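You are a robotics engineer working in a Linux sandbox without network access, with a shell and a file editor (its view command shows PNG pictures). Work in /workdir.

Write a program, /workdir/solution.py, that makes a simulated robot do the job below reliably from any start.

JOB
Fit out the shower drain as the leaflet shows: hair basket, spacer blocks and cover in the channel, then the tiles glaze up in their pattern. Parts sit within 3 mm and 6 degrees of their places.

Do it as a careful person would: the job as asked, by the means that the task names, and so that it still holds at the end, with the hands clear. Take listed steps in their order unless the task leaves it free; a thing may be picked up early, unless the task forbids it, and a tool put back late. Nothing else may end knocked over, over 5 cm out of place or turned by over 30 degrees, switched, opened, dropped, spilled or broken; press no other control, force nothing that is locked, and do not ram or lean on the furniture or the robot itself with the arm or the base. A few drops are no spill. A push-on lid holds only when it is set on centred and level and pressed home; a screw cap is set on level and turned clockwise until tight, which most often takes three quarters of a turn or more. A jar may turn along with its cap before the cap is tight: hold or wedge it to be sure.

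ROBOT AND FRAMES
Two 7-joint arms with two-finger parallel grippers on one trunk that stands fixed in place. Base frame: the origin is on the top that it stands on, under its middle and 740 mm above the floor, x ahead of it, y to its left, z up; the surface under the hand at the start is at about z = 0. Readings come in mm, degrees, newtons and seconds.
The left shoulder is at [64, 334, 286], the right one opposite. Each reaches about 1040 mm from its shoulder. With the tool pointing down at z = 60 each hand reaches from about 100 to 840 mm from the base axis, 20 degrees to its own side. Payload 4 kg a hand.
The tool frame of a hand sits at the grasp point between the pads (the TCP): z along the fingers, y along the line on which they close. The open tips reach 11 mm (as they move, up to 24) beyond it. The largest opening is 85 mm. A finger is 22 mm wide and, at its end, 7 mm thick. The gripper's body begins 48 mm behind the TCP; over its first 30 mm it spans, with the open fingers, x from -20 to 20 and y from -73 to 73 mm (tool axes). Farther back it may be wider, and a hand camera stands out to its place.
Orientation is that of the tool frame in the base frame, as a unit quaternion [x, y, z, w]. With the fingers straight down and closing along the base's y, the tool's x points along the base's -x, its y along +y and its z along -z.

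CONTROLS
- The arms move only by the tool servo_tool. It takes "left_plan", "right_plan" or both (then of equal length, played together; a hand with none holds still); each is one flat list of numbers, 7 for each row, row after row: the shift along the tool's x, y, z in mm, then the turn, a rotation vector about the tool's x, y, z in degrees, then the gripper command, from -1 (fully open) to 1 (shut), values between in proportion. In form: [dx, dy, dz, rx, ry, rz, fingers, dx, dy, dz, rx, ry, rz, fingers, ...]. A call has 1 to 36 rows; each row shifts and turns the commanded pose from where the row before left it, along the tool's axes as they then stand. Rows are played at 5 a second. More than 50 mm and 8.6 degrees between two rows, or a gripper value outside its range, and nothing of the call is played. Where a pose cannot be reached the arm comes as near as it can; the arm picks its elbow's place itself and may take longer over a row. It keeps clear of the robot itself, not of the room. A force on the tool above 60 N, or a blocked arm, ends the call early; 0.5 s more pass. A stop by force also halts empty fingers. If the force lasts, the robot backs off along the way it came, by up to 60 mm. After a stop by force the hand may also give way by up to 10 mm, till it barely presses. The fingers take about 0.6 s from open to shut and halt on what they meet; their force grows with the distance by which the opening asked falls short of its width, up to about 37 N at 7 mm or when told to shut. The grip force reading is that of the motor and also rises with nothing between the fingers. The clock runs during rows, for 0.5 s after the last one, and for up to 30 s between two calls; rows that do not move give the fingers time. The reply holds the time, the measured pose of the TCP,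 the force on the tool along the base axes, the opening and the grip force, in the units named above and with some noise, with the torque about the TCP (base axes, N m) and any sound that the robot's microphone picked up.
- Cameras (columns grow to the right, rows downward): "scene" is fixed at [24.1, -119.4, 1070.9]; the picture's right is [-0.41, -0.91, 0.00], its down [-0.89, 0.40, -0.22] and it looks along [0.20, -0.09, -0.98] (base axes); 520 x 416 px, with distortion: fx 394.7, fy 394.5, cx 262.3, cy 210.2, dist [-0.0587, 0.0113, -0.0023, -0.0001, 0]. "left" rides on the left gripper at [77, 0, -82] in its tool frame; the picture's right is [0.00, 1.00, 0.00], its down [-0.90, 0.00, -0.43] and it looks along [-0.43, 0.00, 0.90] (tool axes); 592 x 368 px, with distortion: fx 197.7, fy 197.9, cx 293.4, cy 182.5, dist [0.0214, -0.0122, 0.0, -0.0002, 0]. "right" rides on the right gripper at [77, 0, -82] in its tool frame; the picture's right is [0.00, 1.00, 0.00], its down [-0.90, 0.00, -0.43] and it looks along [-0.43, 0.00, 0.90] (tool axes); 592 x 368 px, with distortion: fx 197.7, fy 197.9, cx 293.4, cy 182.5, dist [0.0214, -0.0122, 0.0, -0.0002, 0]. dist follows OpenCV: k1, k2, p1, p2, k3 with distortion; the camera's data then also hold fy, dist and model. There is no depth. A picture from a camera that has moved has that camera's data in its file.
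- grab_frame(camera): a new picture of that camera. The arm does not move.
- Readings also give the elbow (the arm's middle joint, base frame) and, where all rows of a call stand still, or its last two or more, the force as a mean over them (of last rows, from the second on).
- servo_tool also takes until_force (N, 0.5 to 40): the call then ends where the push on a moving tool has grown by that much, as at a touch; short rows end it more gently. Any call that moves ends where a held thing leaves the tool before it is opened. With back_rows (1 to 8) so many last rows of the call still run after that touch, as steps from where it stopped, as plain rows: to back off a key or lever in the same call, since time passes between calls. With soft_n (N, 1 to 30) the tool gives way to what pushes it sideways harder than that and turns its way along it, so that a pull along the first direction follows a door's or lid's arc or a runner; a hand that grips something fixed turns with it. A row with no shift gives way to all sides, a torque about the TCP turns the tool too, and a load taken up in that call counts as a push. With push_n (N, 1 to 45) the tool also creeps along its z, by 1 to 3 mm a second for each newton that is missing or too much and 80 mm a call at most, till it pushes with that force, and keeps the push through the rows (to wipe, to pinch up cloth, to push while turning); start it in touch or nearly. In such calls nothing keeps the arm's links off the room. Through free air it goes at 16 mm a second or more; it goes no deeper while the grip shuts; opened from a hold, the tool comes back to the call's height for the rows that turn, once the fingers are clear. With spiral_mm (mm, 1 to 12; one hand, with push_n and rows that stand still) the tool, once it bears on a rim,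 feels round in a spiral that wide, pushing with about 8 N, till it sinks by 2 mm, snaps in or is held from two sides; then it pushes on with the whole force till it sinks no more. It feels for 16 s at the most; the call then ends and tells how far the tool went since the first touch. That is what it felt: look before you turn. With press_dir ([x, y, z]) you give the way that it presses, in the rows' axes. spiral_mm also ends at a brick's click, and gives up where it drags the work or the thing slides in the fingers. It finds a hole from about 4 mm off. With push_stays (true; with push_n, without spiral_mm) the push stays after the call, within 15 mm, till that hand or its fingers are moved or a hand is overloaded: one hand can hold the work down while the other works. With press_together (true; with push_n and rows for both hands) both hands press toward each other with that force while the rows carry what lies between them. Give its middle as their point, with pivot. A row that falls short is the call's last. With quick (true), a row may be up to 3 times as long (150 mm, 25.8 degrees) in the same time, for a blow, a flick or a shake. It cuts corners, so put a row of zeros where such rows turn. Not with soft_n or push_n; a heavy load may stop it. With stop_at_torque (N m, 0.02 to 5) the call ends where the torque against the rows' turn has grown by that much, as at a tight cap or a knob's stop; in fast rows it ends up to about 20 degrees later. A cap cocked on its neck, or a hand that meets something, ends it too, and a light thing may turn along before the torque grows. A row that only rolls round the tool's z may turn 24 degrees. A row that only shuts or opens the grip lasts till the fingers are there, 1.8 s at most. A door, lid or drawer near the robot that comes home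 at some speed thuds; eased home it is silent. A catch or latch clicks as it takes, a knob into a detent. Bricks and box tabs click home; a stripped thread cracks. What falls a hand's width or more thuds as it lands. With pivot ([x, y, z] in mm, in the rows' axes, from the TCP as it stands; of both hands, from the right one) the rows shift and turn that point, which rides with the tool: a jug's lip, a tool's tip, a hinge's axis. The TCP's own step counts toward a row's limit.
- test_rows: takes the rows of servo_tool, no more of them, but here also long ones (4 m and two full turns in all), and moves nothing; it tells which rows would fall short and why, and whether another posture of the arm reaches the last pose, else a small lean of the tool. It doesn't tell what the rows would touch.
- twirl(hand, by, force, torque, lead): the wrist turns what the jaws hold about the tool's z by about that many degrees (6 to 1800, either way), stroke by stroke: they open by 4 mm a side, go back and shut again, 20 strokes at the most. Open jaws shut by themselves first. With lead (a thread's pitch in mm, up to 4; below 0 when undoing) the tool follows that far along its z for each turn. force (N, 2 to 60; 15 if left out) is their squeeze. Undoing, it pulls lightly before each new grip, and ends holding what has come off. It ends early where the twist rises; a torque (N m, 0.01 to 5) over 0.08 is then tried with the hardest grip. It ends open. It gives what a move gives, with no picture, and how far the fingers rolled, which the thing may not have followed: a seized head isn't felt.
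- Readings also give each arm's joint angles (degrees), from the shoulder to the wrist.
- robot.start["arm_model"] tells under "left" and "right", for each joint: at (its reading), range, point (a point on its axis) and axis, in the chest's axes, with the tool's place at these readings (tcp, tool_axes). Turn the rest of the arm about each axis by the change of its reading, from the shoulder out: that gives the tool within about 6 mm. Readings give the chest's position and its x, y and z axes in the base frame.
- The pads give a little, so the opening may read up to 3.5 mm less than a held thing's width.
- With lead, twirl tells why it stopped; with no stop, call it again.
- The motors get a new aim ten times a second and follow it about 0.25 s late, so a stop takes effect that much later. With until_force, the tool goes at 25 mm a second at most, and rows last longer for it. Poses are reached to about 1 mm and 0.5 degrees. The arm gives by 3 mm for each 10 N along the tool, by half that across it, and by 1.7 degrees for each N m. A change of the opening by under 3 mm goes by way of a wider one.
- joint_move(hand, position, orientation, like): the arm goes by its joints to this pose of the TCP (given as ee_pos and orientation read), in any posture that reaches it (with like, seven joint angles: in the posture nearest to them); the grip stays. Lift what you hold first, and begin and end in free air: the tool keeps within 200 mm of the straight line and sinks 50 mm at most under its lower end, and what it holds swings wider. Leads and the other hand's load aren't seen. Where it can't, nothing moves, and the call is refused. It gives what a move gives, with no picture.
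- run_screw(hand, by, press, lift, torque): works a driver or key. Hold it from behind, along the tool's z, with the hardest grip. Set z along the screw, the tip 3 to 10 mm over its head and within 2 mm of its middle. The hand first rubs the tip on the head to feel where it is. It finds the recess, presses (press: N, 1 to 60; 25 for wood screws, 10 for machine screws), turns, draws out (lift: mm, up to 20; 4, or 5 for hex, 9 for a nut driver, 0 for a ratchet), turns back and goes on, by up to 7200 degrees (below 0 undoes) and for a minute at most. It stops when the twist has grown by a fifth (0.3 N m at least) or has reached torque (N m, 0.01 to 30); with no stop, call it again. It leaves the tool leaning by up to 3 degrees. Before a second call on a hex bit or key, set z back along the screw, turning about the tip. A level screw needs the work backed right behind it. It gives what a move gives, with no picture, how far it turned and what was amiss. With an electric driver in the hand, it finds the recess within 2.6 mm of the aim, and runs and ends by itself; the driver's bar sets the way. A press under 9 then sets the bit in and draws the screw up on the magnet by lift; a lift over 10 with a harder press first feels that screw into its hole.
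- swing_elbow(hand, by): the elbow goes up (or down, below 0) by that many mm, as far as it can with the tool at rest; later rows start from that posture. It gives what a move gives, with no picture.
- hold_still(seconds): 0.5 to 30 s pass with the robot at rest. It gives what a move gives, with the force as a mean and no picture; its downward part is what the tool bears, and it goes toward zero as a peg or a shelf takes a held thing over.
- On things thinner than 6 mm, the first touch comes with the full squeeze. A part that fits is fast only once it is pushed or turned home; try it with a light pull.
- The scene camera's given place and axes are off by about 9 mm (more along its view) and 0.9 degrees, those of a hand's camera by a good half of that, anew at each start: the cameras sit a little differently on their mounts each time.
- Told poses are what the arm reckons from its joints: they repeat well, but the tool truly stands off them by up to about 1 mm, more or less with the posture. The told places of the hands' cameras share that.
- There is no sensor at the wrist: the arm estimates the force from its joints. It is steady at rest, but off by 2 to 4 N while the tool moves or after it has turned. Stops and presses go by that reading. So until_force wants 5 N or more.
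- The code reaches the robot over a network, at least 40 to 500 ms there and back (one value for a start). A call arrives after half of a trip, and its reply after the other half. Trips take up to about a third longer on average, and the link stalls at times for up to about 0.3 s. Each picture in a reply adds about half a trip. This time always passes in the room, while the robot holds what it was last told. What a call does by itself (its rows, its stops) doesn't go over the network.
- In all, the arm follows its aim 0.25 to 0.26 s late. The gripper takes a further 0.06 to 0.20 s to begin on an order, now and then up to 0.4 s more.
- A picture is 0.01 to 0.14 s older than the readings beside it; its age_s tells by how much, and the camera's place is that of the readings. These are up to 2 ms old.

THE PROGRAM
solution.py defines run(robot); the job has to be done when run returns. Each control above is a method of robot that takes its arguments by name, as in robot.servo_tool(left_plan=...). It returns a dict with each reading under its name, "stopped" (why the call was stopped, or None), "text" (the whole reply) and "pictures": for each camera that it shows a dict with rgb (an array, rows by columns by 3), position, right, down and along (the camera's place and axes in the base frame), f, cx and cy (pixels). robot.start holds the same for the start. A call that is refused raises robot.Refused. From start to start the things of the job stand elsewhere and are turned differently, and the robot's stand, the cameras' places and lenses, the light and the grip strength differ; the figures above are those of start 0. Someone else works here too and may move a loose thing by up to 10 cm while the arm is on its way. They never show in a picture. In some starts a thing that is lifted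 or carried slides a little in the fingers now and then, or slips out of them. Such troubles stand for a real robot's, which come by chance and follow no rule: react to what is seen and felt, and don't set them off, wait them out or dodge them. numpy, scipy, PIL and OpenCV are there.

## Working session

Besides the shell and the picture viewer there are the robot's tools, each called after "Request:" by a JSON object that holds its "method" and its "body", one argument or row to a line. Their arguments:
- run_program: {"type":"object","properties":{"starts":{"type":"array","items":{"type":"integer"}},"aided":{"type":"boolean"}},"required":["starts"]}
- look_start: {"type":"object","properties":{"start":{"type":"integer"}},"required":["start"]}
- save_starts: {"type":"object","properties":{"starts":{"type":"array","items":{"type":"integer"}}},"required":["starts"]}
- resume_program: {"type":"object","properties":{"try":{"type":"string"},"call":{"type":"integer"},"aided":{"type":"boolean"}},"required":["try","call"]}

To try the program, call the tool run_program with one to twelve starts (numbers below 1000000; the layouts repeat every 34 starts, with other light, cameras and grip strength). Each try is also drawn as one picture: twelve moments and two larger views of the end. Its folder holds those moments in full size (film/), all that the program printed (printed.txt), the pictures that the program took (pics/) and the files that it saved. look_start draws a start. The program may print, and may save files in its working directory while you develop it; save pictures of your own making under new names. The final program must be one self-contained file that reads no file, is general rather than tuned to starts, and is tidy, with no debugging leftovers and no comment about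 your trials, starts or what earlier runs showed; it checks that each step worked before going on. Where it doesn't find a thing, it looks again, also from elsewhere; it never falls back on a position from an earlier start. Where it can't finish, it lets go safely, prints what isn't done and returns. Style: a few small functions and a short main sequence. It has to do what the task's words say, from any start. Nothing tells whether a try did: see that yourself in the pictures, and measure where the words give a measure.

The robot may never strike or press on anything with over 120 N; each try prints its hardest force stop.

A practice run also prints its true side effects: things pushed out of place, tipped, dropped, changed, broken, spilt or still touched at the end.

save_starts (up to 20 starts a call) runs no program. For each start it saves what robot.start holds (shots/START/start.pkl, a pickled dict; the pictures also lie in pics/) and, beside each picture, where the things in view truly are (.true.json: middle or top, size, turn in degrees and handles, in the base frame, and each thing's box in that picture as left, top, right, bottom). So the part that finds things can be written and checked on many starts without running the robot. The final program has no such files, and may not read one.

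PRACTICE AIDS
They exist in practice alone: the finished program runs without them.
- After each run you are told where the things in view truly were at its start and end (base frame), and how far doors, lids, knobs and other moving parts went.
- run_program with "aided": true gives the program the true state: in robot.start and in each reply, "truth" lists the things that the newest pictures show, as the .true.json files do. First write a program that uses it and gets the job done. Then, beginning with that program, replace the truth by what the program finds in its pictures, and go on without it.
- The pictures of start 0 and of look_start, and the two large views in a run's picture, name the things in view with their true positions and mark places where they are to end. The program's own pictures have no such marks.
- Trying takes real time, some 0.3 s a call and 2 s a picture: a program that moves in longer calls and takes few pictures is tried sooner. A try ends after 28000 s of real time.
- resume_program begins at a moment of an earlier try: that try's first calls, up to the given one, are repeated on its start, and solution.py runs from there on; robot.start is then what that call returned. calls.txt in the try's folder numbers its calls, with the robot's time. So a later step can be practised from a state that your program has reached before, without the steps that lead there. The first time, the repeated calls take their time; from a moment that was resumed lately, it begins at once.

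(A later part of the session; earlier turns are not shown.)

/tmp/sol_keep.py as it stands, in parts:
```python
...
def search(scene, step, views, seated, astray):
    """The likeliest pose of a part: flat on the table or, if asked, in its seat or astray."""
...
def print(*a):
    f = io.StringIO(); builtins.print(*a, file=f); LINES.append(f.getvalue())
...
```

```bash
cd /workdir/runs; grep -v '^ *[0-9.]*     [lr] ' 012_start50/dbg.txt | grep -v ' TRY [2-9]\| TRY 10' | cut -c1-175 | sed -n 14,150p
```

```text
found orange spacer block (234.2 -398.6 0.0 | -84.5)
 161.1 PLAN hair basket (255.5 56.2 0.0 | -0.1) -> (294.6 -383.0 12.0 | -179.9) right tilt 10 lean 10 cost 1.4 14 True doubt 0
 209.9  v21,22,23 r channel True (294.4 -383.1 0.0 | -89.9) d [ 0.13 -0.19  0.01] [0.88 0.73 0.64 0.76 0.89] 
 209.9 PLAN hair basket (255.5 56.2 0.0 | -0.1) -> (294.4 -383.1 12.0 | -179.9) right tilt 10 lean 10 cost 1.4 14 True doubt 0
 220.7  v24 r hair basket True (254.9 55.1 0.0 | -120.1) d [ 1.22  0.01 -0.  ] [0.77 0.7  0.82 0.82 0.85] TRUE [255.0, 56.0, 23.0] -80.0 tilt 0
 224.7  v25 r hair basket True (254.5 54.9 0.0 | -120.1) d [ 0.33 -0.17 -0.  ] [0.64 0.71 0.69 0.73 0.73] TRUE [255.0, 56.0, 23.0] -80.0 tilt 0
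 235.7  v26 held hair basket (293.7 -383.9 100.0 | 179.9) dx 0.31 base moved [-0.07 -0.82 -0.08] TRUE [296.0, -384.0, 123.0] -140.0 tilt 0
 247.3 TRY 1 r hair basket up 0.4 local [-0.27  0.48 -0.09] gauge [0.55 0.41] cam [-1.  0.] cell 0
 251.2  v27 r hair basket True (293.7 -383.2 12.0 | 179.9) d [ 0.07 -0.3  -0.  ] [ nan  nan  nan  nan 0.92] TRUE [296.0, -383.0, 35.0] -140.0 tilt 0
 252.6 SEAT hair basket True [0.18 0.2  0.  ] yaw -0.1 tip 0.0
 252.6 PLAN orange spacer block (233.6 -63.4 0.0 | -33.1) -> (293.5 -494.4 46.0 | 180.0) right tilt 0 lean 0 cost 1.7 22 True doubt 0
 261.7  v28 r orange spacer block True (233.1 -63.4 0.0 | 146.8) d [ 0.5   0.29 -0.03] [0.88 0.91 0.81 0.91 0.93] TRUE [234.0, -64.0, 7.0] -123.0 tilt 0
 265.8  v29 r orange spacer block True (233.1 -63.4 0.0 | 146.8) d [-0.03  0.03  0.01] [0.88 0.85 0.62 0.91 0.93] TRUE [234.0, -64.0, 7.0] -123.0 tilt 0
 279.9  v30 held orange spacer block (295.8 -494.9 99.9 | 179.9) dx 1.48 base moved [-0.57 -0.39 -0.06] TRUE [295.0, -495.0, 104.0] -90.0 tilt 0
 285.5 TRY 1 r orange spacer block up 10.4 local [-0.35 -0.06  0.46] gauge [ 0.16 -0.63] cam [-1.  0.] cell 0
 336.9 TRY 11 r orange spacer block up 2.9 local [-2.65 -0.28 -0.35] gauge [-2.14 -0.86] cam [-1.  0.] cell 0
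 338.5 TROUBLE the orange spacer block does not go down into its place
 393.8 FOUND orange spacer block (233.2 -63.0 0.0 | -33.1) [0. 0. 1.]
 393.8 PLAN orange spacer block (233.2 -63.0 0.0 | -33.1) -> (294.0 -493.8 46.0 | -180.0) right tilt 0 lean 0 cost 2.2 22 True doubt 1
 431.3  v34,35,36 r channel True (294.6 -383.2 0.0 | -90.2) d [ 0.67  0.58 -0.17] [0.9  0.73 0.64 0.76 0.95] 
 431.3 PLAN orange spacer block (233.2 -63.0 0.0 | -33.1) -> (294.2 -494.5 46.0 | 179.8) right tilt 0 lean 0 cost 2.2 22 True doubt 1
 445.7  v37 r orange spacer block True (233.1 -63.6 0.0 | -33.2) d [ 0.32 -0.58 -0.1 ] [0.69 0.88 0.77 0.85 0.93] TRUE [233.0, -63.0, 7.0] -123.0 tilt 0
 449.7  v38 r orange spacer block True (233.5 -63.6 0.0 | -33.0) d [0.29 0.16 0.18] [0.88 0.88 0.77 0.88 0.93] TRUE [233.0, -63.0, 7.0] -123.0 tilt 0
 461.7  v39 held orange spacer block (295.4 -494.4 99.8 | -180.0) dx 1.68 base moved [-0.28 -1.11  0.17] TRUE [295.0, -494.0, 104.0] 90.0 tilt 0
 467.0 TRY 1 r orange spacer block up 10.7 local [0.21 0.41 0.  ] gauge [1.   0.13] cam [-1.  0.] cell -0
 517.2 TRY 11 r orange spacer block up 9.5 local [-2.79 -0.73  0.12] gauge [-2.   -1.02] cam [-1.  0.] cell -0
 518.4 TROUBLE the orange spacer block does not go down into its place
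 573.0 FOUND orange spacer block (233.3 -62.8 0.0 | -33.3) [0. 0. 1.]
 573.0 PLAN orange spacer block (233.3 -62.8 0.0 | -33.3) -> (293.4 -494.2 46.0 | 180.0) right tilt 0 lean 0 cost 3.4 22 True doubt 2
 613.6  v43,44,45 r channel True (294.2 -383.1 0.0 | -90.0) d [0.2  0.76 0.01] [0.89 0.72 0.62 0.79 0.91] 
 613.6 PLAN orange spacer block (233.3 -62.8 0.0 | -33.3) -> (294.2 -494.4 46.0 | -180.0) right tilt 0 lean 0 cost 3.4 22 True doubt 2
 628.8  v46 r orange spacer block True (232.6 -63.3 0.0 | 146.8) d [0.32 0.79 0.18] [0.81 0.88 0.77 0.91 0.93] TRUE [233.0, -63.0, 7.0] -123.0 tilt 0
 632.8  v47 r orange spacer block True (232.5 -62.9 0.0 | 146.8) d [ 0.22 -0.23 -0.05] [0.81 0.88 0.69 0.91 0.93] TRUE [233.0, -63.0, 7.0] -123.0 tilt 0
 646.9  v48 held orange spacer block (295.5 -494.6 99.7 | 180.0) dx 1.92 base moved [-0.36 -0.61  0.03] TRUE [295.0, -495.0, 104.0] -90.0 tilt 1
 652.4 TRY 1 r orange spacer block up 10.4 local [-1.32 -0.14  0.08] gauge [-0.76 -0.5 ] cam [-1.  0.] cell 0
 700.6 TRY 11 r orange spacer block up 9.7 local [-2.86 -0.71 -0.38] gauge [-2.3  -1.06] cam [-1.  0.] cell 0
 701.8 TROUBLE the orange spacer block does not go down into its place
 757.9 FOUND orange spacer block (233.7 -62.8 0.0 | -33.0) [0. 0. 1.]
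 757.9 PLAN orange spacer block (233.7 -62.8 0.0 | -33.0) -> (293.7 -494.1 46.0 | -180.0) right tilt 0 lean 0 cost 3.2 22 True doubt 3
 796.8  v52,53,54 r channel True (294.4 -383.0 0.0 | -89.9) d [0.22 0.83 0.03] [0.9  0.73 0.64 0.76 0.91] 
 796.8 PLAN orange spacer block (233.7 -62.8 0.0 | -33.0) -> (294.6 -494.3 46.0 | -179.9) right tilt 0 lean 0 cost 3.2 22 True doubt 3
 811.3  v55 r orange spacer block True (233.3 -63.5 0.0 | -33.0) d [ 0.08 -0.7  -0.02] [0.62 0.88 0.73 0.88 0.93] TRUE [233.0, -63.0, 7.0] -123.0 tilt 0
 815.4  v56 r orange spacer block True (233.5 -63.7 0.0 | -33.1) d [ 0.23 -0.13 -0.05] [0.88 0.85 0.69 0.74 0.93] TRUE [233.0, -63.0, 7.0] -123.0 tilt 0
 827.2  v57 held orange spacer block (293.7 -494.4 99.6 | -179.8) dx 0.02 base moved [-0.14 -0.84 -0.18] TRUE [295.0, -494.0, 107.0] 90.0 tilt 0
 833.6 TRY 1 r orange spacer block up 4.1 local [ 0.01 -0.91 -0.12] gauge [ 1.19 -1.05] cam [-1.  0.] cell -0
 861.1  v58 r orange spacer block True (293.3 -492.7 46.0 | 179.8) d [-0.37 -0.11 -0.01] [0.88 0.91 0.88 0.94 0.93] TRUE [294.0, -493.0, 53.0] 90.0 tilt 0
 862.6 SEAT orange spacer block True [-0.1  1.5  0. ] yaw -0.1 tip 0.0
 862.6 PLAN orange spacer block (234.2 -398.6 0.0 | -84.5) -> (199.6 -378.6 0.0 | -84.5) left tilt -8 lean 16 cost 11.1 0 False doubt 0
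 875.9  v59 l orange spacer block True (234.8 -398.6 0.0 | -85.0) d [ 0.07  0.63 -0.46] [0.88 0.88 0.81 0.9  0.9 ] TRUE [235.0, -399.0, 7.0] -175.0 tilt 0
 880.6  v60 l orange spacer block True (235.1 -398.7 0.0 | -84.5) d [0.04 0.25 0.5 ] [0.81  nan 0.86 0.87 0.88] TRUE [235.0, -399.0, 7.0] -175.0 tilt 0
 889.1  v61 l orange spacer block True (207.3 -382.8 0.0 | -84.5) d [ 4.79  6.44 -0.03] [0.38  nan  nan 0.9   nan] TRUE [207.0, -383.0, 7.0] -174.0 tilt 0
 890.9 PLAN orange spacer block (207.3 -382.8 0.0 | -84.5) -> (197.3 -365.5 0.0 | -84.5) left tilt -7 lean 8 cost 8.2 0 False doubt 0
 893.9 TROUBLE the left hand did not get through
 926.3 FOUND orange spacer block (206.1 -382.6 0.0 | -84.7) [0. 0. 1.]
 926.3 PLAN orange spacer block (206.1 -382.6 0.0 | -84.7) -> (293.8 -271.6 46.0 | 179.9) left tilt -10 lean 10 cost 5.2 22 True doubt 1
 968.6  v65,66,67 l channel True (295.2 -383.1 0.0 | -90.0) d [0.24 1.58 0.15] [0.82 0.78 0.66 0.76 0.94] 
 968.6 PLAN orange spacer block (206.1 -382.6 0.0 | -84.7) -> (295.1 -271.8 46.0 | -180.0) left tilt -10 lean 10 cost 4.3 22 True doubt 1
 978.9  v68 l orange spacer block True (206.9 -383.0 0.0 | 95.8) d [-0.5  -0.78  0.5 ] [0.88 0.88 0.81 0.91 0.93] TRUE [207.0, -383.0, 7.0] -174.0 tilt 0
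 982.9  v69 l orange spacer block True (207.0 -382.6 0.0 | 95.3) d [ 0.35 -0.09 -0.41] [0.85 0.94 0.81 0.94 0.93] TRUE [207.0, -383.0, 7.0] -174.0 tilt 0
 995.6  v70 held orange spacer block (295.2 -271.4 100.6 | 180.0) dx 0.23 base moved [ 0.04 -0.75 -0.  ] TRUE [295.0, -272.0, 108.0] -90.0 tilt 0
1002.6 TRY 1 l orange spacer block up 0.1 local [-0.36  0.57 -0.04] gauge [0.38 0.61] cam [-1.  0.] cell 0
1006.4  v71 l orange spacer block True (294.8 -272.5 46.0 | -179.9) d [-0.08  0.09  0.09] [0.83 0.91 0.88 0.94 0.93] TRUE [295.0, -273.0, 53.0] -90.0 tilt 0
1007.8 SEAT orange spacer block True [ 0.45 -0.66  0.  ] yaw 0.0 tip 0.0
1007.8 PLAN cover (405.7 -395.5 0.0 | -87.5) -> (294.4 -383.1 60.0 | 90.0) right tilt 10 lean 10 cost 3.9 53 True doubt 0
1022.0  v72 r cover True (405.8 -395.7 0.0 | 92.4) d [-0.25 -0.09 -0.05] [0.78 0.38  nan 0.61  nan] TRUE [406.0, -396.0, 4.0] -88.0 tilt 0
1026.2  v73 r cover True (405.8 -395.1 0.0 | 92.5) d [ 0.58 -0.    0.05] [0.95 0.52  nan 0.73  nan] TRUE [406.0, -396.0, 4.0] -88.0 tilt 0
1032.2 TROUBLE the cover is not in the fingers
1060.5 FOUND cover (397.1 -397.0 0.0 | -87.1) [0. 0. 1.]
1060.5 PLAN cover (397.1 -397.0 0.0 | -87.1) -> (294.4 -383.1 60.0 | 90.0) right tilt 10 lean 10 cost 5.4 53 True doubt 1
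1077.4  v77 r cover True (397.2 -397.0 0.0 | 92.9) d [ 0.   -0.11  0.01] [0.87 0.47  nan 0.64  nan] TRUE [398.0, -397.0, 4.0] -87.0 tilt 0
1081.6  v78 r cover True (397.1 -396.8 0.0 | 93.0) d [0.2  0.05 0.02] [0.91 0.47  nan 0.69  nan] TRUE [398.0, -397.0, 4.0] -87.0 tilt 0
1088.3 TROUBLE the cover is not in the fingers
1116.1 FOUND cover (397.0 -397.0 0.0 | -86.7) [0. 0. 1.]
1116.1 PLAN cover (397.0 -397.0 0.0 | -86.7) -> (294.4 -383.1 60.0 | -90.0) right tilt -10 lean 10 cost 6.3 53 True doubt 2
1126.1  v82 r cover True (397.4 -397.2 0.0 | -86.8) d [ 0.23  0.44 -0.01] [0.95 0.51 0.63 0.52  nan] TRUE [398.0, -397.0, 4.0] -87.0 tilt 0
1130.3  v83 r cover True (397.3 -397.3 0.0 | -86.7) d [ 0.14 -0.16  0.04] [ nan 0.93  nan 0.81  nan] TRUE [398.0, -397.0, 4.0] -87.0 tilt 0
1138.5  v84 held cover (294.3 -383.3 100.3 | -89.9) dx 0.13 base moved [0. 0. 0.] TRUE [294.0, -383.0, 105.0] -90.0 tilt 0
1144.3 TRY 1 r cover up 0.2 local [-0.01  0.23  0.06] gauge [-0.01  0.23] cam [-1.  0.] cell 0
1148.0  v85 r cover True (294.7 -383.1 60.0 | -89.7) d [0.08 0.07 0.14] [ nan 0.92  nan 0.79  nan] TRUE [295.0, -383.0, 64.0] -90.0 tilt 0
1180.1  v86,87,88 r cover True (294.9 -382.6 60.0 | -89.6) d [-0.46  0.18  0.1 ] [0.81 0.91 0.66 0.78  nan] TRUE [295.0, -383.0, 64.0] -90.0 tilt 0
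1180.1 SEAT cover True [-0.4   0.47  0.  ] yaw 0.3 tip 0.0
1180.1 PLAN green tile (91.9 -120.1 0.0 | -39.7) -> (295.1 -407.1 64.0 | 90.4) left tilt -17 lean 17 cost 2.7 45 True doubt 0
1221.7  v89,90,91 l cover True (295.5 -382.9 60.0 | -89.7) d [ 0.31  0.62 -0.03] [0.98 0.86 0.49 0.76  nan] TRUE [295.0, -383.0, 64.0] -90.0 tilt 0
1221.7 PLAN green tile (91.9 -120.1 0.0 | -39.7) -> (295.7 -407.4 64.0 | 90.3) left tilt -17 lean 17 cost 2.7 45 True doubt 0
1229.9  v92 l green tile True (91.9 -120.3 0.0 | 141.0) d [-0.06  0.16  0.71] [0.82 0.79 0.8  0.68  nan] TRUE [92.0, -120.0, 6.0] -40.0 tilt 0
1234.0  v93 l green tile True (91.6 -120.1 0.0 | 141.0) d [ 0.35  0.08 -0.04] [0.71 0.79 0.78 0.71  nan] TRUE [92.0, -120.0, 6.0] -40.0 tilt 0
1239.8 TROUBLE the green tile is not in the fingers
1270.4 FOUND green tile (90.4 -118.1 0.0 | -36.9) [0. 0. 1.]
1270.4 PLAN green tile (90.4 -118.1 0.0 | -36.9) -> (295.7 -407.4 64.0 | 90.3) right tilt 10 lean 10 cost 2.9 45 True doubt 1
1285.3  v97 r green tile True (89.6 -118.8 0.0 | -127.4) d [ 1.04 -0.18 -0.49] [0.89 0.68 0.92 0.79  nan] TRUE [90.0, -118.0, 6.0] -37.0 tilt 0
1289.3  v98 r green tile True (89.7 -119.2 0.0 | -127.5) d [ 0.27  0.29 -0.05] [0.93 0.89 0.96 0.89  nan] TRUE [90.0, -118.0, 6.0] -37.0 tilt 0
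1301.4  v99 held green tile (294.9 -407.3 99.7 | 90.2) dx 0.34 base moved [-0.06  0.08 -0.06] TRUE [295.0, -408.0, 105.0] -180.0 tilt 0
1307.0 TRY 1 r green tile up 2.5 local [0.14 0.16 0.01] gauge [0.21 0.1 ] cam [-1.  0.] cell 24
1316.9  v100 r green tile True (295.0 -407.2 64.0 | 89.9) d [-1.25 -0.01 -0.46] [0.79 0.5  0.93 0.64  nan] TRUE [295.0, -407.0, 70.0] -180.0 tilt 0
1317.9 SEAT green tile True [ 0.12 -0.11  0.  ] yaw -0.4 tip 0.0
1317.9 PLAN green tile (171.8 -429.6 0.0 | 20.4) -> (294.8 -358.0 64.0 | 90.3) right tilt 24 lean 24 cost 5.4 45 True doubt 0
1324.6  v101 r green tile True (171.8 -428.9 0.0 | 110.6) d [ 0.64 -0.26  0.16] [0.93 0.75 0.96 0.75  nan] TRUE [172.0, -430.0, 6.0] -159.0 tilt 0
1328.6  v102 r green tile True (171.6 -428.4 0.0 | 111.1) d [0.62 0.05 0.51] [0.93 0.71 0.72 0.82  nan] TRUE [172.0, -430.0, 6.0] -159.0 tilt 0
1336.6  v103 held green tile (294.9 -357.2 100.2 | 90.2) dx 0.36 base moved [-0.78  0.11 -0.07] TRUE [295.0, -359.0, 106.0] 180.0 tilt 0
1341.4 TRY 1 r green tile up 4.5 local [-0.22 -1.38  0.  ] gauge [ 0.56 -1.52] cam [-1.  0.] cell -24
1381.0  v104 r green tile True (296.3 -357.5 64.0 | 90.5) d [-1.43  0.14  0.27] [0.89 0.79 0.93 0.54  nan] TRUE [297.0, -358.0, 70.0] -180.0 tilt 0
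1382.0 SEAT green tile True [0.24 1.4  0.  ] yaw 0.2 tip 0.0
1382.0 PLAN white tile (350.0 -166.5 0.0 | -10.8) -> (295.4 -455.3 64.0 | 90.3) right tilt 0 lean 0 cost 1.9 45 True doubt 0
1391.5  v105 r white tile True (349.1 -167.0 0.0 | -100.7) d [ 0.64 -0.75  0.05] [0.89 0.89 0.58 0.89  nan] TRUE [350.0, -166.0, 6.0] 79.0 tilt 0
1395.6  v106 r white tile True (349.6 -167.1 0.0 | -100.5) d [0.04 0.45 0.26] [0.93 0.93 0.66 0.93  nan] TRUE [350.0, -166.0, 6.0] 79.0 tilt 0
1407.9 TROUBLE the white tile did not come over its place
1438.7 FOUND white tile (-110.5 -215.4 0.0 | -0.5) [0. 0. 1.]
1438.7 PLAN white tile (-110.5 -215.4 0.0 | -0.5) -> (295.4 -456.1 64.0 | 90.4) right tilt 10 lean 10 cost 3.1 45 True doubt 1
1459.6  v110 r white tile False (-110.5 -215.4 0.0 | -0.5) d [-0.  0. -0.] [0.14 0.14 0.08 0.14  nan] TRUE [238.0, -139.0, 6.0] -38.0 tilt 0
1459.6 TROUBLE the white tile is not where it was
1635.3 FOUND white tile (310.6 -454.8 67.7 | 2.3) [ 0.13 -0.01  0.99]
1635.3 SEAT white tile False [-1.22 15.26  3.72] yaw 2.0 tip 7.6
1635.3 PLAN white tile (310.6 -454.8 67.7 | 2.3) -> (295.4 -456.1 64.0 | 90.4) right tilt 0 lean 0 cost 3.5 45 True doubt 2
1657.1  v129 r white tile True (310.5 -454.9 67.7 | -87.8) d [ 0.07 -0.16 -0.06] [0.39 0.93 0.82 0.79  nan] TRUE [310.0, -455.0, 73.0] -87.0 tilt 8
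1658.5  v130 r white tile True (310.2 -454.9 67.7 | -87.6) d [ 0.05 -0.23  0.23] [0.54 0.89 0.88 0.75  nan] TRUE [310.0, -455.0, 73.0] -87.0 tilt 8
1674.2  v131 held white tile (295.2 -455.8 100.3 | 90.3) dx 0.07 base moved [-0.33  0.27 -0.12] TRUE [296.0, -456.0, 105.0] 90.0 tilt 1
1680.3 TRY 1 r white tile up 0.5 local [-0.64 -0.27 -0.41] gauge [-0.31 -0.4 ] cam [-1.  0.] cell 74
1684.5  v132 r white tile True (295.2 -455.8 64.0 | 89.9) d [0.61 0.55 0.06] [0.93 0.89 0.89 0.89  nan] TRUE [296.0, -456.0, 70.0] 90.0 tilt 0
1685.5 SEAT white tile True [ 0.03 -0.27  0.  ] yaw -0.4 tip 0.0
1685.5 PLAN white tile (238.5 -138.9 0.0 | -37.8) -> (294.8 -308.8 64.0 | 90.3) left tilt 0 lean 0 cost 1.3 45 True doubt 0
1697.1  v133 l white tile True (238.5 -138.6 0.0 | 142.2) d [ 0.14 -0.25  0.03] [0.89 0.89 0.76 0.93  nan] TRUE [238.0, -139.0, 6.0] -38.0 tilt 0
1701.1  v134 l white tile True (238.7 -138.6 0.0 | 142.2) d [-0.11 -0.14  0.04] [0.89 0.93 0.76 0.93  nan] TRUE [238.0, -139.0, 6.0] -38.0 tilt 0
1710.9  v135 held white tile (294.5 -309.3 100.6 | 90.4) dx 0.45 base moved [ 0.44  0.24 -0.07] TRUE [294.0, -309.0, 106.0] -90.0 tilt 1
1716.2 TRY 1 l white tile up 0.1 local [ 0.04  0.41 -0.44] gauge [-0.4   0.09] cam [-1.  0.] cell -73
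1720.2  v136 l white tile True (294.7 -309.9 64.0 | 90.1) d [-0.12  0.26  0.22] [0.93 0.93 0.93 0.86  nan] TRUE [295.0, -310.0, 70.0] -90.0 tilt 0
1721.2 SEAT white tile True [ 0.07 -0.68  0.  ] yaw -0.2 tip 0.0
1721.2 PLAN blue tile (386.2 -56.6 0.0 | 24.0) -> (296.3 -505.8 64.0 | 90.3) right tilt 0 lean 0 cost 1.5 45 True doubt 0
1733.7  v137 r blue tile True (386.5 -57.0 0.0 | -155.5) d [-0.07  0.52  0.43] [0.93 0.93 0.9  0.82  nan] TRUE [387.0, -57.0, 6.0] -66.0 tilt 0
1737.7  v138 r blue tile True (386.7 -57.0 0.0 | -155.7) d [-0.19  0.1  -0.22] [0.93 0.75 0.9  0.86  nan] TRUE [387.0, -57.0, 6.0] -66.0 tilt 0
1749.0  v139 held blue tile (295.5 -504.7 100.3 | 90.6) dx 0.28 base moved [-0.73  0.28 -0.13] TRUE [296.0, -505.0, 106.0] -179.0 tilt 0
1754.7 TRY 1 r blue tile up -0.0 local [-0.05 -0.49 -0.08] gauge [ 0.68 -0.49] cam [-1.  0.] cell 122
1758.7  v140 r blue tile True (296.1 -504.0 64.0 | 90.4) d [0.43 0.04 0.26] [0.86 0.5  0.89 0.93  nan] TRUE [296.0, -505.0, 70.0] -180.0 tilt 0
1759.7 SEAT blue tile True [-0.39  0.45  0.  ] yaw 0.2 tip 0.0
1759.7 PLAN blue tile (396.1 37.6 0.0 | -12.2) -> (294.7 -259.4 64.0 | 90.2) left tilt 0 lean 0 cost 1.2 45 True doubt 0
1771.2  v141 l blue tile True (396.5 38.6 0.0 | 169.0) d [-0.16 -1.02  1.19] [0.89 0.93 0.86 0.89  nan] TRUE [397.0, 38.0, 6.0] -11.0 tilt 0
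1775.2  v142 l blue tile True (396.0 38.7 0.0 | 168.8) d [ 0.51  0.04 -0.21] [0.89 0.68 0.92 0.86  nan] TRUE [397.0, 38.0, 6.0] -11.0 tilt 0
1785.4  v143 held blue tile (294.4 -260.4 99.4 | 90.4) dx 0.78 base moved [-0.29  0.16 -0.13] TRUE [295.0, -261.0, 105.0] -89.0 tilt 0
```

```bash
cd /workdir/runs; grep ' TRY ' 012_start50/dbg.txt | awk '$1<870' | cut -c1-120; awk '($1>1022 && $1<1036)||($1>1078 && $1<1092)||($1>1230 && $1<1243)||($1>1392 && $1<1411)' 012_start50/dbg.txt | cut -c1-200
```

```text
 247.3 TRY 1 r hair basket up 0.4 local [-0.27  0.48 -0.09] gauge [0.55 0.41] cam [-1.  0.] cell 0
 285.5 TRY 1 r orange spacer block up 10.4 local [-0.35 -0.06  0.46] gauge [ 0.16 -0.63] cam [-1.  0.] cell 0
 290.3 TRY 2 r orange spacer block up 11.1 local [0.69 0.86 0.11] gauge [1.2  0.28] cam [-1.  0.] cell 0
 295.1 TRY 3 r orange spacer block up 10.6 local [-1.64  0.5   0.11] gauge [-1.13 -0.08] cam [-1.  0.] cell 0
 299.7 TRY 4 r orange spacer block up 10.8 local [-0.24  1.2   0.11] gauge [0.27 0.62] cam [-1.  0.] cell 0
 305.1 TRY 5 r orange spacer block up 7.6 local [-0.96 -1.2   0.23] gauge [-0.45 -1.77] cam [-1.  0.] cell 0
 309.9 TRY 6 r orange spacer block up 10.9 local [0.7  1.75 0.23] gauge [1.22 1.17] cam [-1.  0.] cell 0
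 315.8 TRY 7 r orange spacer block up 2.9 local [-1.4  -1.34 -0.35] gauge [-0.89 -1.91] cam [-1.  0.] cell 0
 321.0 TRY 8 r orange spacer block up 10.8 local [ 1.25 -1.    0.23] gauge [ 1.76 -1.57] cam [-1.  0.] cell 0
 325.6 TRY 9 r orange spacer block up 11.0 local [-1.33  1.74  0.23] gauge [-0.82  1.17] cam [-1.  0.] cell 0
 330.4 TRY 10 r orange spacer block up 10.9 local [ 1.75 -0.2   0.23] gauge [ 2.26 -0.77] cam [-1.  0.] cell 0
 336.9 TRY 11 r orange spacer block up 2.9 local [-2.65 -0.28 -0.35] gauge [-2.14 -0.86] cam [-1.  0.] cell 0
 467.0 TRY 1 r orange spacer block up 10.7 local [0.21 0.41 0.  ] gauge [1.   0.13] cam [-1.  0.] cell -0
 471.9 TRY 2 r orange spacer block up 10.7 local [1.35 0.27 0.  ] gauge [ 2.13 -0.01] cam [-1.  0.] cell -0
 476.7 TRY 3 r orange spacer block up 10.0 local [-0.95 -0.13  0.  ] gauge [-0.17 -0.42] cam [-1.  0.] cell -0
 481.4 TRY 4 r orange spacer block up 10.6 local [-0.25  0.71  0.  ] gauge [0.53 0.43] cam [-1.  0.] cell -0
 486.2 TRY 5 r orange spacer block up 10.8 local [ 0.61 -1.01  0.  ] gauge [ 1.4  -1.29] cam [-1.  0.] cell -0
 491.1 TRY 6 r orange spacer block up 10.6 local [0.65 1.57 0.12] gauge [1.43 1.29] cam [-1.  0.] cell -0
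 497.1 TRY 7 r orange spacer block up 2.6 local [-1.35 -1.23  0.  ] gauge [-0.56 -1.52] cam [-1.  0.] cell -0
 502.2 TRY 8 r orange spacer block up 10.7 local [ 1.75 -0.53  0.12] gauge [ 2.53 -0.81] cam [-1.  0.] cell -0
 507.0 TRY 9 r orange spacer block up 10.5 local [-1.55  1.57  0.12] gauge [-0.77  1.28] cam [-1.  0.] cell -0
 512.0 TRY 10 r orange spacer block up 10.5 local [ 1.64 -0.29  0.12] gauge [ 2.42 -0.57] cam [-1.  0.] cell -0
 517.2 TRY 11 r orange spacer block up 9.5 local [-2.79 -0.73  0.12] gauge [-2.   -1.02] cam [-1.  0.] cell -0
 652.4 TRY 1 r orange spacer block up 10.4 local [-1.32 -0.14  0.08] gauge [-0.76 -0.5 ] cam [-1.  0.] cell 0
 657.0 TRY 2 r orange spacer block up 11.3 local [1.88 0.86 0.08] gauge [2.44 0.5 ] cam [-1.  0.] cell 0
 662.2 TRY 3 r orange spacer block up 7.3 local [-1.31 -0.65 -0.38] gauge [-0.75 -1.01] cam [-1.  0.] cell 0
 667.2 TRY 4 r orange spacer block up 11.1 local [-0.21  1.52  0.19] gauge [0.35 1.16] cam [-1.  0.] cell 0
 671.2 TRY 5 r orange spacer block up 11.1 local [-0.16 -1.11 -0.38] gauge [ 0.4  -1.47] cam [-1.  0.] cell 0
 676.1 TRY 6 r orange spacer block up 10.9 local [0.73 1.9  0.19] gauge [1.29 1.54] cam [-1.  0.] cell 0
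 682.5 TRY 7 r orange spacer block up 3.0 local [-1.36 -1.06  0.19] gauge [-0.8  -1.41] cam [-1.  0.] cell 0
 687.6 TRY 8 r orange spacer block up 11.0 local [ 0.69 -1.24  0.19] gauge [ 1.25 -1.59] cam [-1.  0.] cell 0
 692.5 TRY 9 r orange spacer block up 11.0 local [-1.76  1.59 -0.38] gauge [-1.2   1.23] cam [-1.  0.] cell 0
 695.8 TRY 10 r orange spacer block up 19.4 local [2.89 0.36 0.19] gauge [3.45 0.01] cam [-1.  0.] cell 0
 700.6 TRY 11 r orange spacer block up 9.7 local [-2.86 -0.71 -0.38] gauge [-2.3  -1.06] cam [-1.  0.] cell 0
 833.6 TRY 1 r orange spacer block up 4.1 local [ 0.01 -0.91 -0.12] gauge [ 1.19 -1.05] cam [-1.  0.] cell -0
 839.2 TRY 2 r orange spacer block up 7.5 local [1.2  0.05 0.45] gauge [ 2.39 -0.09] cam [-1.  0.] cell -0
 844.6 TRY 3 r orange spacer block up 6.9 local [-1.28 -0.54 -0.12] gauge [-0.1  -0.68] cam [-1.  0.] cell -0
 850.1 TRY 4 r orange spacer block up 7.9 local [ 0.7   0.65 -0.12] gauge [1.89 0.5 ] cam [-1.  0.] cell -0
 857.1 TRY 5 r orange spacer block up -0.3 local [ 0.47 -1.39 -0.12] gauge [ 1.65 -1.53] cam [-1.  0.] cell -0
1026.2     r ok  [ 406.  -396.9   47.3] miss [-0.06  0.13 -0.22] op 63.2 F [-0.3 -1.3 -3.1]  G
1026.2  v73 r cover True (405.8 -395.1 0.0 | 92.5) d [ 0.58 -0.    0.05] [0.95 0.52  nan 0.73  nan] TRUE [406.0, -396.0, 4.0] -88.0 tilt 0
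1027.8     r ok  [ 405.7 -396.8   34. ] miss [-0.17 -0.4  -0.58] op 63.2 F [ 0.  -1.1  0.9]  G
1029.0     r ok  [ 405.5 -396.6   25.6] miss [-0.47 -0.75 -0.34] op 63.2 F [0.6 0.2 0.3]  G
1030.6     r ok  [ 405.5 -395.6   25.5] miss [-0.47  0.25 -0.44] op 53.6 F [0.5 1.3 0.7]  
1032.2     r NO  [ 406.  -396.4   84.4] miss [  0.5  -0.8 -41.1] op 43.2 F [-0.3 -0.2  0.8] stopped in row 6 (right hand): the held thing left the tool; the commanded pose is now the 
1032.2 TROUBLE the cover is not in the fingers
1033.4     r ok  [ 404.8 -396.2  127.1] miss [-1.2   0.2  -0.55] op 43.2 F [-1.1  1.1  1.8]  
1081.6     r ok  [ 396.9 -397.8   46.9] miss [-0.25  0.18 -0.12] op 63.2 F [ 3.2 -0.9 -2.1]  G
1081.6  v78 r cover True (397.1 -396.8 0.0 | 93.0) d [0.2  0.05 0.02] [0.91 0.47  nan 0.69  nan] TRUE [398.0, -397.0, 4.0] -87.0 tilt 0
1083.2     r ok  [ 397.3 -398.    35.3] miss [-0.12  0.12  0.81] op 63.2 F [-0.9 -0.3  2.3]  G
1084.6     r ok  [ 397.5 -398.    24.4] miss [ 0.21  0.05 -0.15] op 63.2 F [ 0.6  0.8 -2.4]  G
1086.0     r ok  [ 397.5 -398.1   24.5] miss [ 0.21 -0.05 -0.05] op 53.6 F [ 0.6 -0.7  0. ]  
1088.3     r NO  [ 397.4 -398.3  125.2] miss [-0.1 -0.2  0.7] op 43.2 F [ 0.1  2.8 -0.8] stopped in row 7 (right hand): the held thing left the tool; the commanded pose is now the 
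1088.3 TROUBLE the cover is not in the fingers
1089.1     r ok  [ 397.6 -398.3  127.1] miss [ 0.2   0.   -0.53] op 43.2 F [-0.1  3.5  0. ]  
1091.7     r ok  [ 397.5 -398.2  126.9] miss [ 0.1   0.1  -0.73] op 85.3 F [ 0.1  3.4 -1.2]  
1234.0     l ok  [  90.6 -119.1   51. ] miss [ 0.36 -0.26  0.78] op 55.1 F [ 0.8  2.  -1.4]  G
1234.0  v93 l green tile True (91.6 -120.1 0.0 | 141.0) d [ 0.35  0.08 -0.04] [0.71 0.79 0.78 0.71  nan] TRUE [92.0, -120.0, 6.0] -40.0 tilt 0
1235.4     l ok  [  90.  -118.1   38.2] miss [0.56 0.36 0.72] op 55.1 F [ 1.7 -1.4 -0.6]  G
1236.6     l ok  [  90.2 -119.    29.3] miss [0.96 0.06 0.76] op 55.1 F [-1.6 -0.3 -0.1]  G
1238.0     l ok  [  90.1 -119.    29.3] miss [0.86 0.06 0.76] op 45.2 F [-1.5  0.1 -0.1]  
1239.8     l NO  [  89.9 -119.4  103.7] miss [ -0.2  -0.4 -25.6] op 35.1 F [-1.5  1.6  2.4] stopped in row 7 (left hand): the held thing left the tool; the commanded pose is now the  
1239.8 TROUBLE the green tile is not in the fingers
1240.8     l ok  [  90.  -118.3  126.7] miss [ 0.1   1.1  -0.97] op 35.1 F [-1.5  1.8  1.9]  
1395.6     r ok  [ 349.2 -168.4   48.5] miss [-0.06 -1.19 -0.28] op 55.1 F [-0.8 -2.1 -0.6]  G
1395.6  v106 r white tile True (349.6 -167.1 0.0 | -100.5) d [0.04 0.45 0.26] [0.93 0.93 0.66 0.93  nan] TRUE [350.0, -166.0, 6.0] 79.0 tilt 0
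1397.0     r ok  [ 350.  -166.8   35.7] miss [ 0.38 -0.87 -0.57] op 55.1 F [ 1.1 -1.2 -0.6]  G
1398.2     r ok  [ 349.7 -167.2   27.2] miss [ 0.49 -0.95 -0.37] op 55.1 F [-1.2  0.   0.7]  G
1400.0     r ok  [ 349.7 -167.1   27.3] miss [ 0.49 -0.85 -0.27] op 44.7 F [-1.2 -0.2  0.9]  
1402.0     r ok  [ 350.  -167.9  127.2] miss [ 0.3 -0.8 -0.1] op 44.7 F [ 0.  -0.9 -0.4]  
1407.9     r NO  [ 302.3 -448.9  127.2] miss [ 6.93  7.24 -0.1 ] op 35.1 F [-2.8  1.7 -1. ] stopped (right hand): the held thing left the tool; the commanded pose is now the measured 
1407.9 TROUBLE the white tile did not come over its place
1408.7     r ok  [ 302.  -448.6  128.5] miss [-0.3   0.3  -0.22] op 35.1 F [-1.5  2.2  1.1]  
```

```bash
cd /workdir/runs; for s in 86 139 175 213 249 286 316 368 403 433; do echo "== $s"; grep ' held ' 012_start$s/dbg.txt | python3 -c "
import sys,re
H={'hair':23,'orange':7,'cover':4.25}
for l in sys.stdin:
    m=re.search(r'^ *([\d.]+).*held (\w+).*?\(([-\d.]+) ([-\d.]+) ([-\d.]+) \|.*dx ([\d.]+).*TRUE \[([-\d.]+), ([-\d.]+), ([-\d.]+)\].*tilt (\w+)',l)
    if m:
        x,y,z,dx,X,Y,Z=map(float,m.groups()[2:9]); print('%s:%s(%.0f,%.0f,%.0f t%s dx%.1f)'%(int(float(m[1])),m[2][:2],X-x,Y-y,Z-z-H.get(m[2],5.5),m[10],dx),end=' ')
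print()"; done; grep TROUBLE 012_start{86,139,175,249,286,368,403}/dbg.txt | grep -v through
```

```text
== 86
165:ha(2,-0,0 t0 dx0.0) 297:or(0,1,0 t0 dx0.1) 395:or(0,0,0 t0 dx0.0) 467:or(1,-0,-0 t0 dx0.1) 542:or(1,1,0 t0 dx0.5) 598:co(0,-1,-0 t1 dx0.0) 706:gr(0,0,1 t1 dx0.2) 743:gr(1,-0,0 t0 dx0.1) 777:wh(1,-0,0 t0 dx0.5) 836:wh(0,0,0 t0 dx0.6) 870:bl(0,-0,-0 t0 dx0.2) 910:bl(0,-0,-0 t0 dx0.1) 
== 139
150:ha(1,-0,0 t0 dx0.1) 213:or(0,0,-0 t0 dx0.3) 285:or(0,-0,0 t0 dx0.1) 318:co(-0,-1,-0 t0 dx0.2) 368:co(0,-1,-0 t0 dx0.1) 417:co(0,-1,-0 t0 dx0.3) 467:co(0,-1,-0 t0 dx0.4) 520:gr(-0,0,0 t0 dx1.4) 601:gr(0,-0,0 t0 dx0.1) 674:wh(0,-0,0 t0 dx0.0) 719:wh(-0,-1,1 t0 dx0.0) 759:bl(0,-1,-1 t1 dx0.6) 798:bl(-0,-0,0 t0 dx0.5) 
== 175
156:ha(1,1,1 t0 dx0.5) 237:or(1,0,0 t0 dx0.1) 275:or(1,1,0 t0 dx0.2) 311:co(1,2,-0 t0 dx0.3) 375:gr(0,0,-1 t3 dx0.7) 649:gr(1,1,0 t0 dx0.3) 702:gr(0,0,1 t0 dx0.2) 737:wh(-0,1,0 t0 dx0.4) 778:wh(1,2,-3 t0 dx1.7) 952:wh(1,1,0 t0 dx0.2) 1019:bl(-1,1,0 t0 dx0.1) 1059:bl(1,0,1 t0 dx0.1) 
== 213
157:ha(2,0,1 t0 dx0.0) 208:or(-0,-1,0 t0 dx0.3) 252:or(0,0,0 t0 dx0.0) 331:or(0,-0,-0 t0 dx0.1) 394:co(-0,-0,-0 t0 dx0.1) 500:gr(-0,-1,-0 t0 dx0.1) 539:gr(-0,1,-0 t0 dx0.1) 811:wh(-1,0,-0 t0 dx0.0) 881:wh(0,-1,0 t0 dx0.7) 920:bl(0,-1,-0 t0 dx0.3) 961:bl(-0,0,1 t0 dx0.1) 
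== 249
160:ha(2,-0,0 t1 dx0.5) 201:or(1,-1,-0 t0 dx0.1) 276:or(1,1,0 t0 dx0.3) 343:co(0,-1,0 t1 dx0.3) 407:co(0,-1,-0 t0 dx0.4) 470:co(-0,-0,1 t0 dx0.1) 533:co(0,-1,-0 t0 dx0.3) 599:gr(0,0,0 t0 dx0.2) 671:gr(1,-1,0 t1 dx0.5) 706:wh(-0,-0,0 t0 dx0.1) 799:wh(0,-0,-0 t1 dx0.1) 839:bl(0,0,0 t0 dx0.0) 883:bl(-0,-2,0 t0 dx0.1) 
== 286
141:ha(2,0,0 t1 dx0.5) 179:or(1,-0,-0 t0 dx0.2) 236:or(2,-0,0 t0 dx0.3) 287:co(0,-0,0 t0 dx0.1) 333:co(0,-1,-0 t0 dx0.1) 383:gr(0,-1,-0 t1 dx0.0) 412:gr(0,-1,-0 t0 dx0.3) 483:wh(0,0,-0 t0 dx0.1) 543:wh(-0,-0,-1 t0 dx0.2) 572:bl(0,-1,0 t0 dx0.2) 639:bl(-0,-1,-0 t0 dx0.1) 
== 316
146:ha(0,-1,0 t1 dx0.3) 200:or(-0,0,-2 t4 dx0.3) 277:or(0,0,0 t0 dx0.4) 339:or(1,-1,0 t0 dx0.3) 379:co(-0,-1,-0 t0 dx0.0) 436:co(-0,-1,-0 t0 dx0.6) 990:gr(-0,-0,1 t0 dx0.1) 1019:gr(0,-1,0 t0 dx0.4) 1050:wh(-0,-1,1 t0 dx0.0) 
== 368
160:ha(2,-0,0 t0 dx0.4) 203:or(0,-1,-0 t0 dx0.0) 241:or(-0,1,0 t0 dx0.2) 296:or(1,0,0 t0 dx0.3) 329:co(-1,-1,-0 t0 dx0.1) 387:co(-0,-1,0 t0 dx0.1) 448:gr(-0,-0,-0 t0 dx0.3) 478:gr(-0,-1,-0 t0 dx0.2) 509:wh(0,-1,0 t0 dx0.0) 556:wh(0,-1,0 t0 dx0.9) 598:wh(0,-1,0 t0 dx0.1) 650:bl(0,1,-0 t0 dx0.2) 690:bl(-1,-1,1 t0 dx0.1) 751:co(-0,3,-0 t0 dx0.3) 
== 403
159:ha(0,-1,0 t0 dx0.4) 545:or(1,-0,0 t0 dx0.0) 616:or(1,0,-0 t0 dx0.6) 677:or(1,0,0 t0 dx0.1) 715:co(0,-1,-0 t0 dx0.3) 824:gr(0,-1,0 t0 dx0.0) 862:gr(-0,-0,-0 t1 dx0.3) 898:wh(-0,-0,0 t0 dx0.7) 942:wh(1,-2,-0 t0 dx0.7) 973:bl(-0,0,-0 t0 dx0.6) 1011:bl(-1,-0,0 t0 dx0.4) 1193:bl(-0,-2,-0 t0 dx0.6) 1259:bl(-0,-1,0 t0 dx0.1) 
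== 433
168:ha(0,-2,2 t0 dx0.1) 210:or(-1,-0,-0 t0 dx0.2) 284:or(0,0,-0 t1 dx0.2) 352:or(0,-0,0 t0 dx0.2) 393:co(0,-0,-0 t0 dx0.6) 509:gr(0,0,-0 t0 dx0.3) 
012_start86/dbg.txt: 303.6 TROUBLE the orange spacer block does not go down into its place
012_start175/dbg.txt: 440.6 TROUBLE the green tile does not go down into its place
012_start175/dbg.txt: 551.2 TROUBLE the green tile is not in the fingers
012_start175/dbg.txt: 840.8 TROUBLE the white tile does not go down into its place
012_start249/dbg.txt: 733.4 TROUBLE the white tile is not where it was
012_start403/dbg.txt:1080.9 TROUBLE the blue tile does not go down into its place
```

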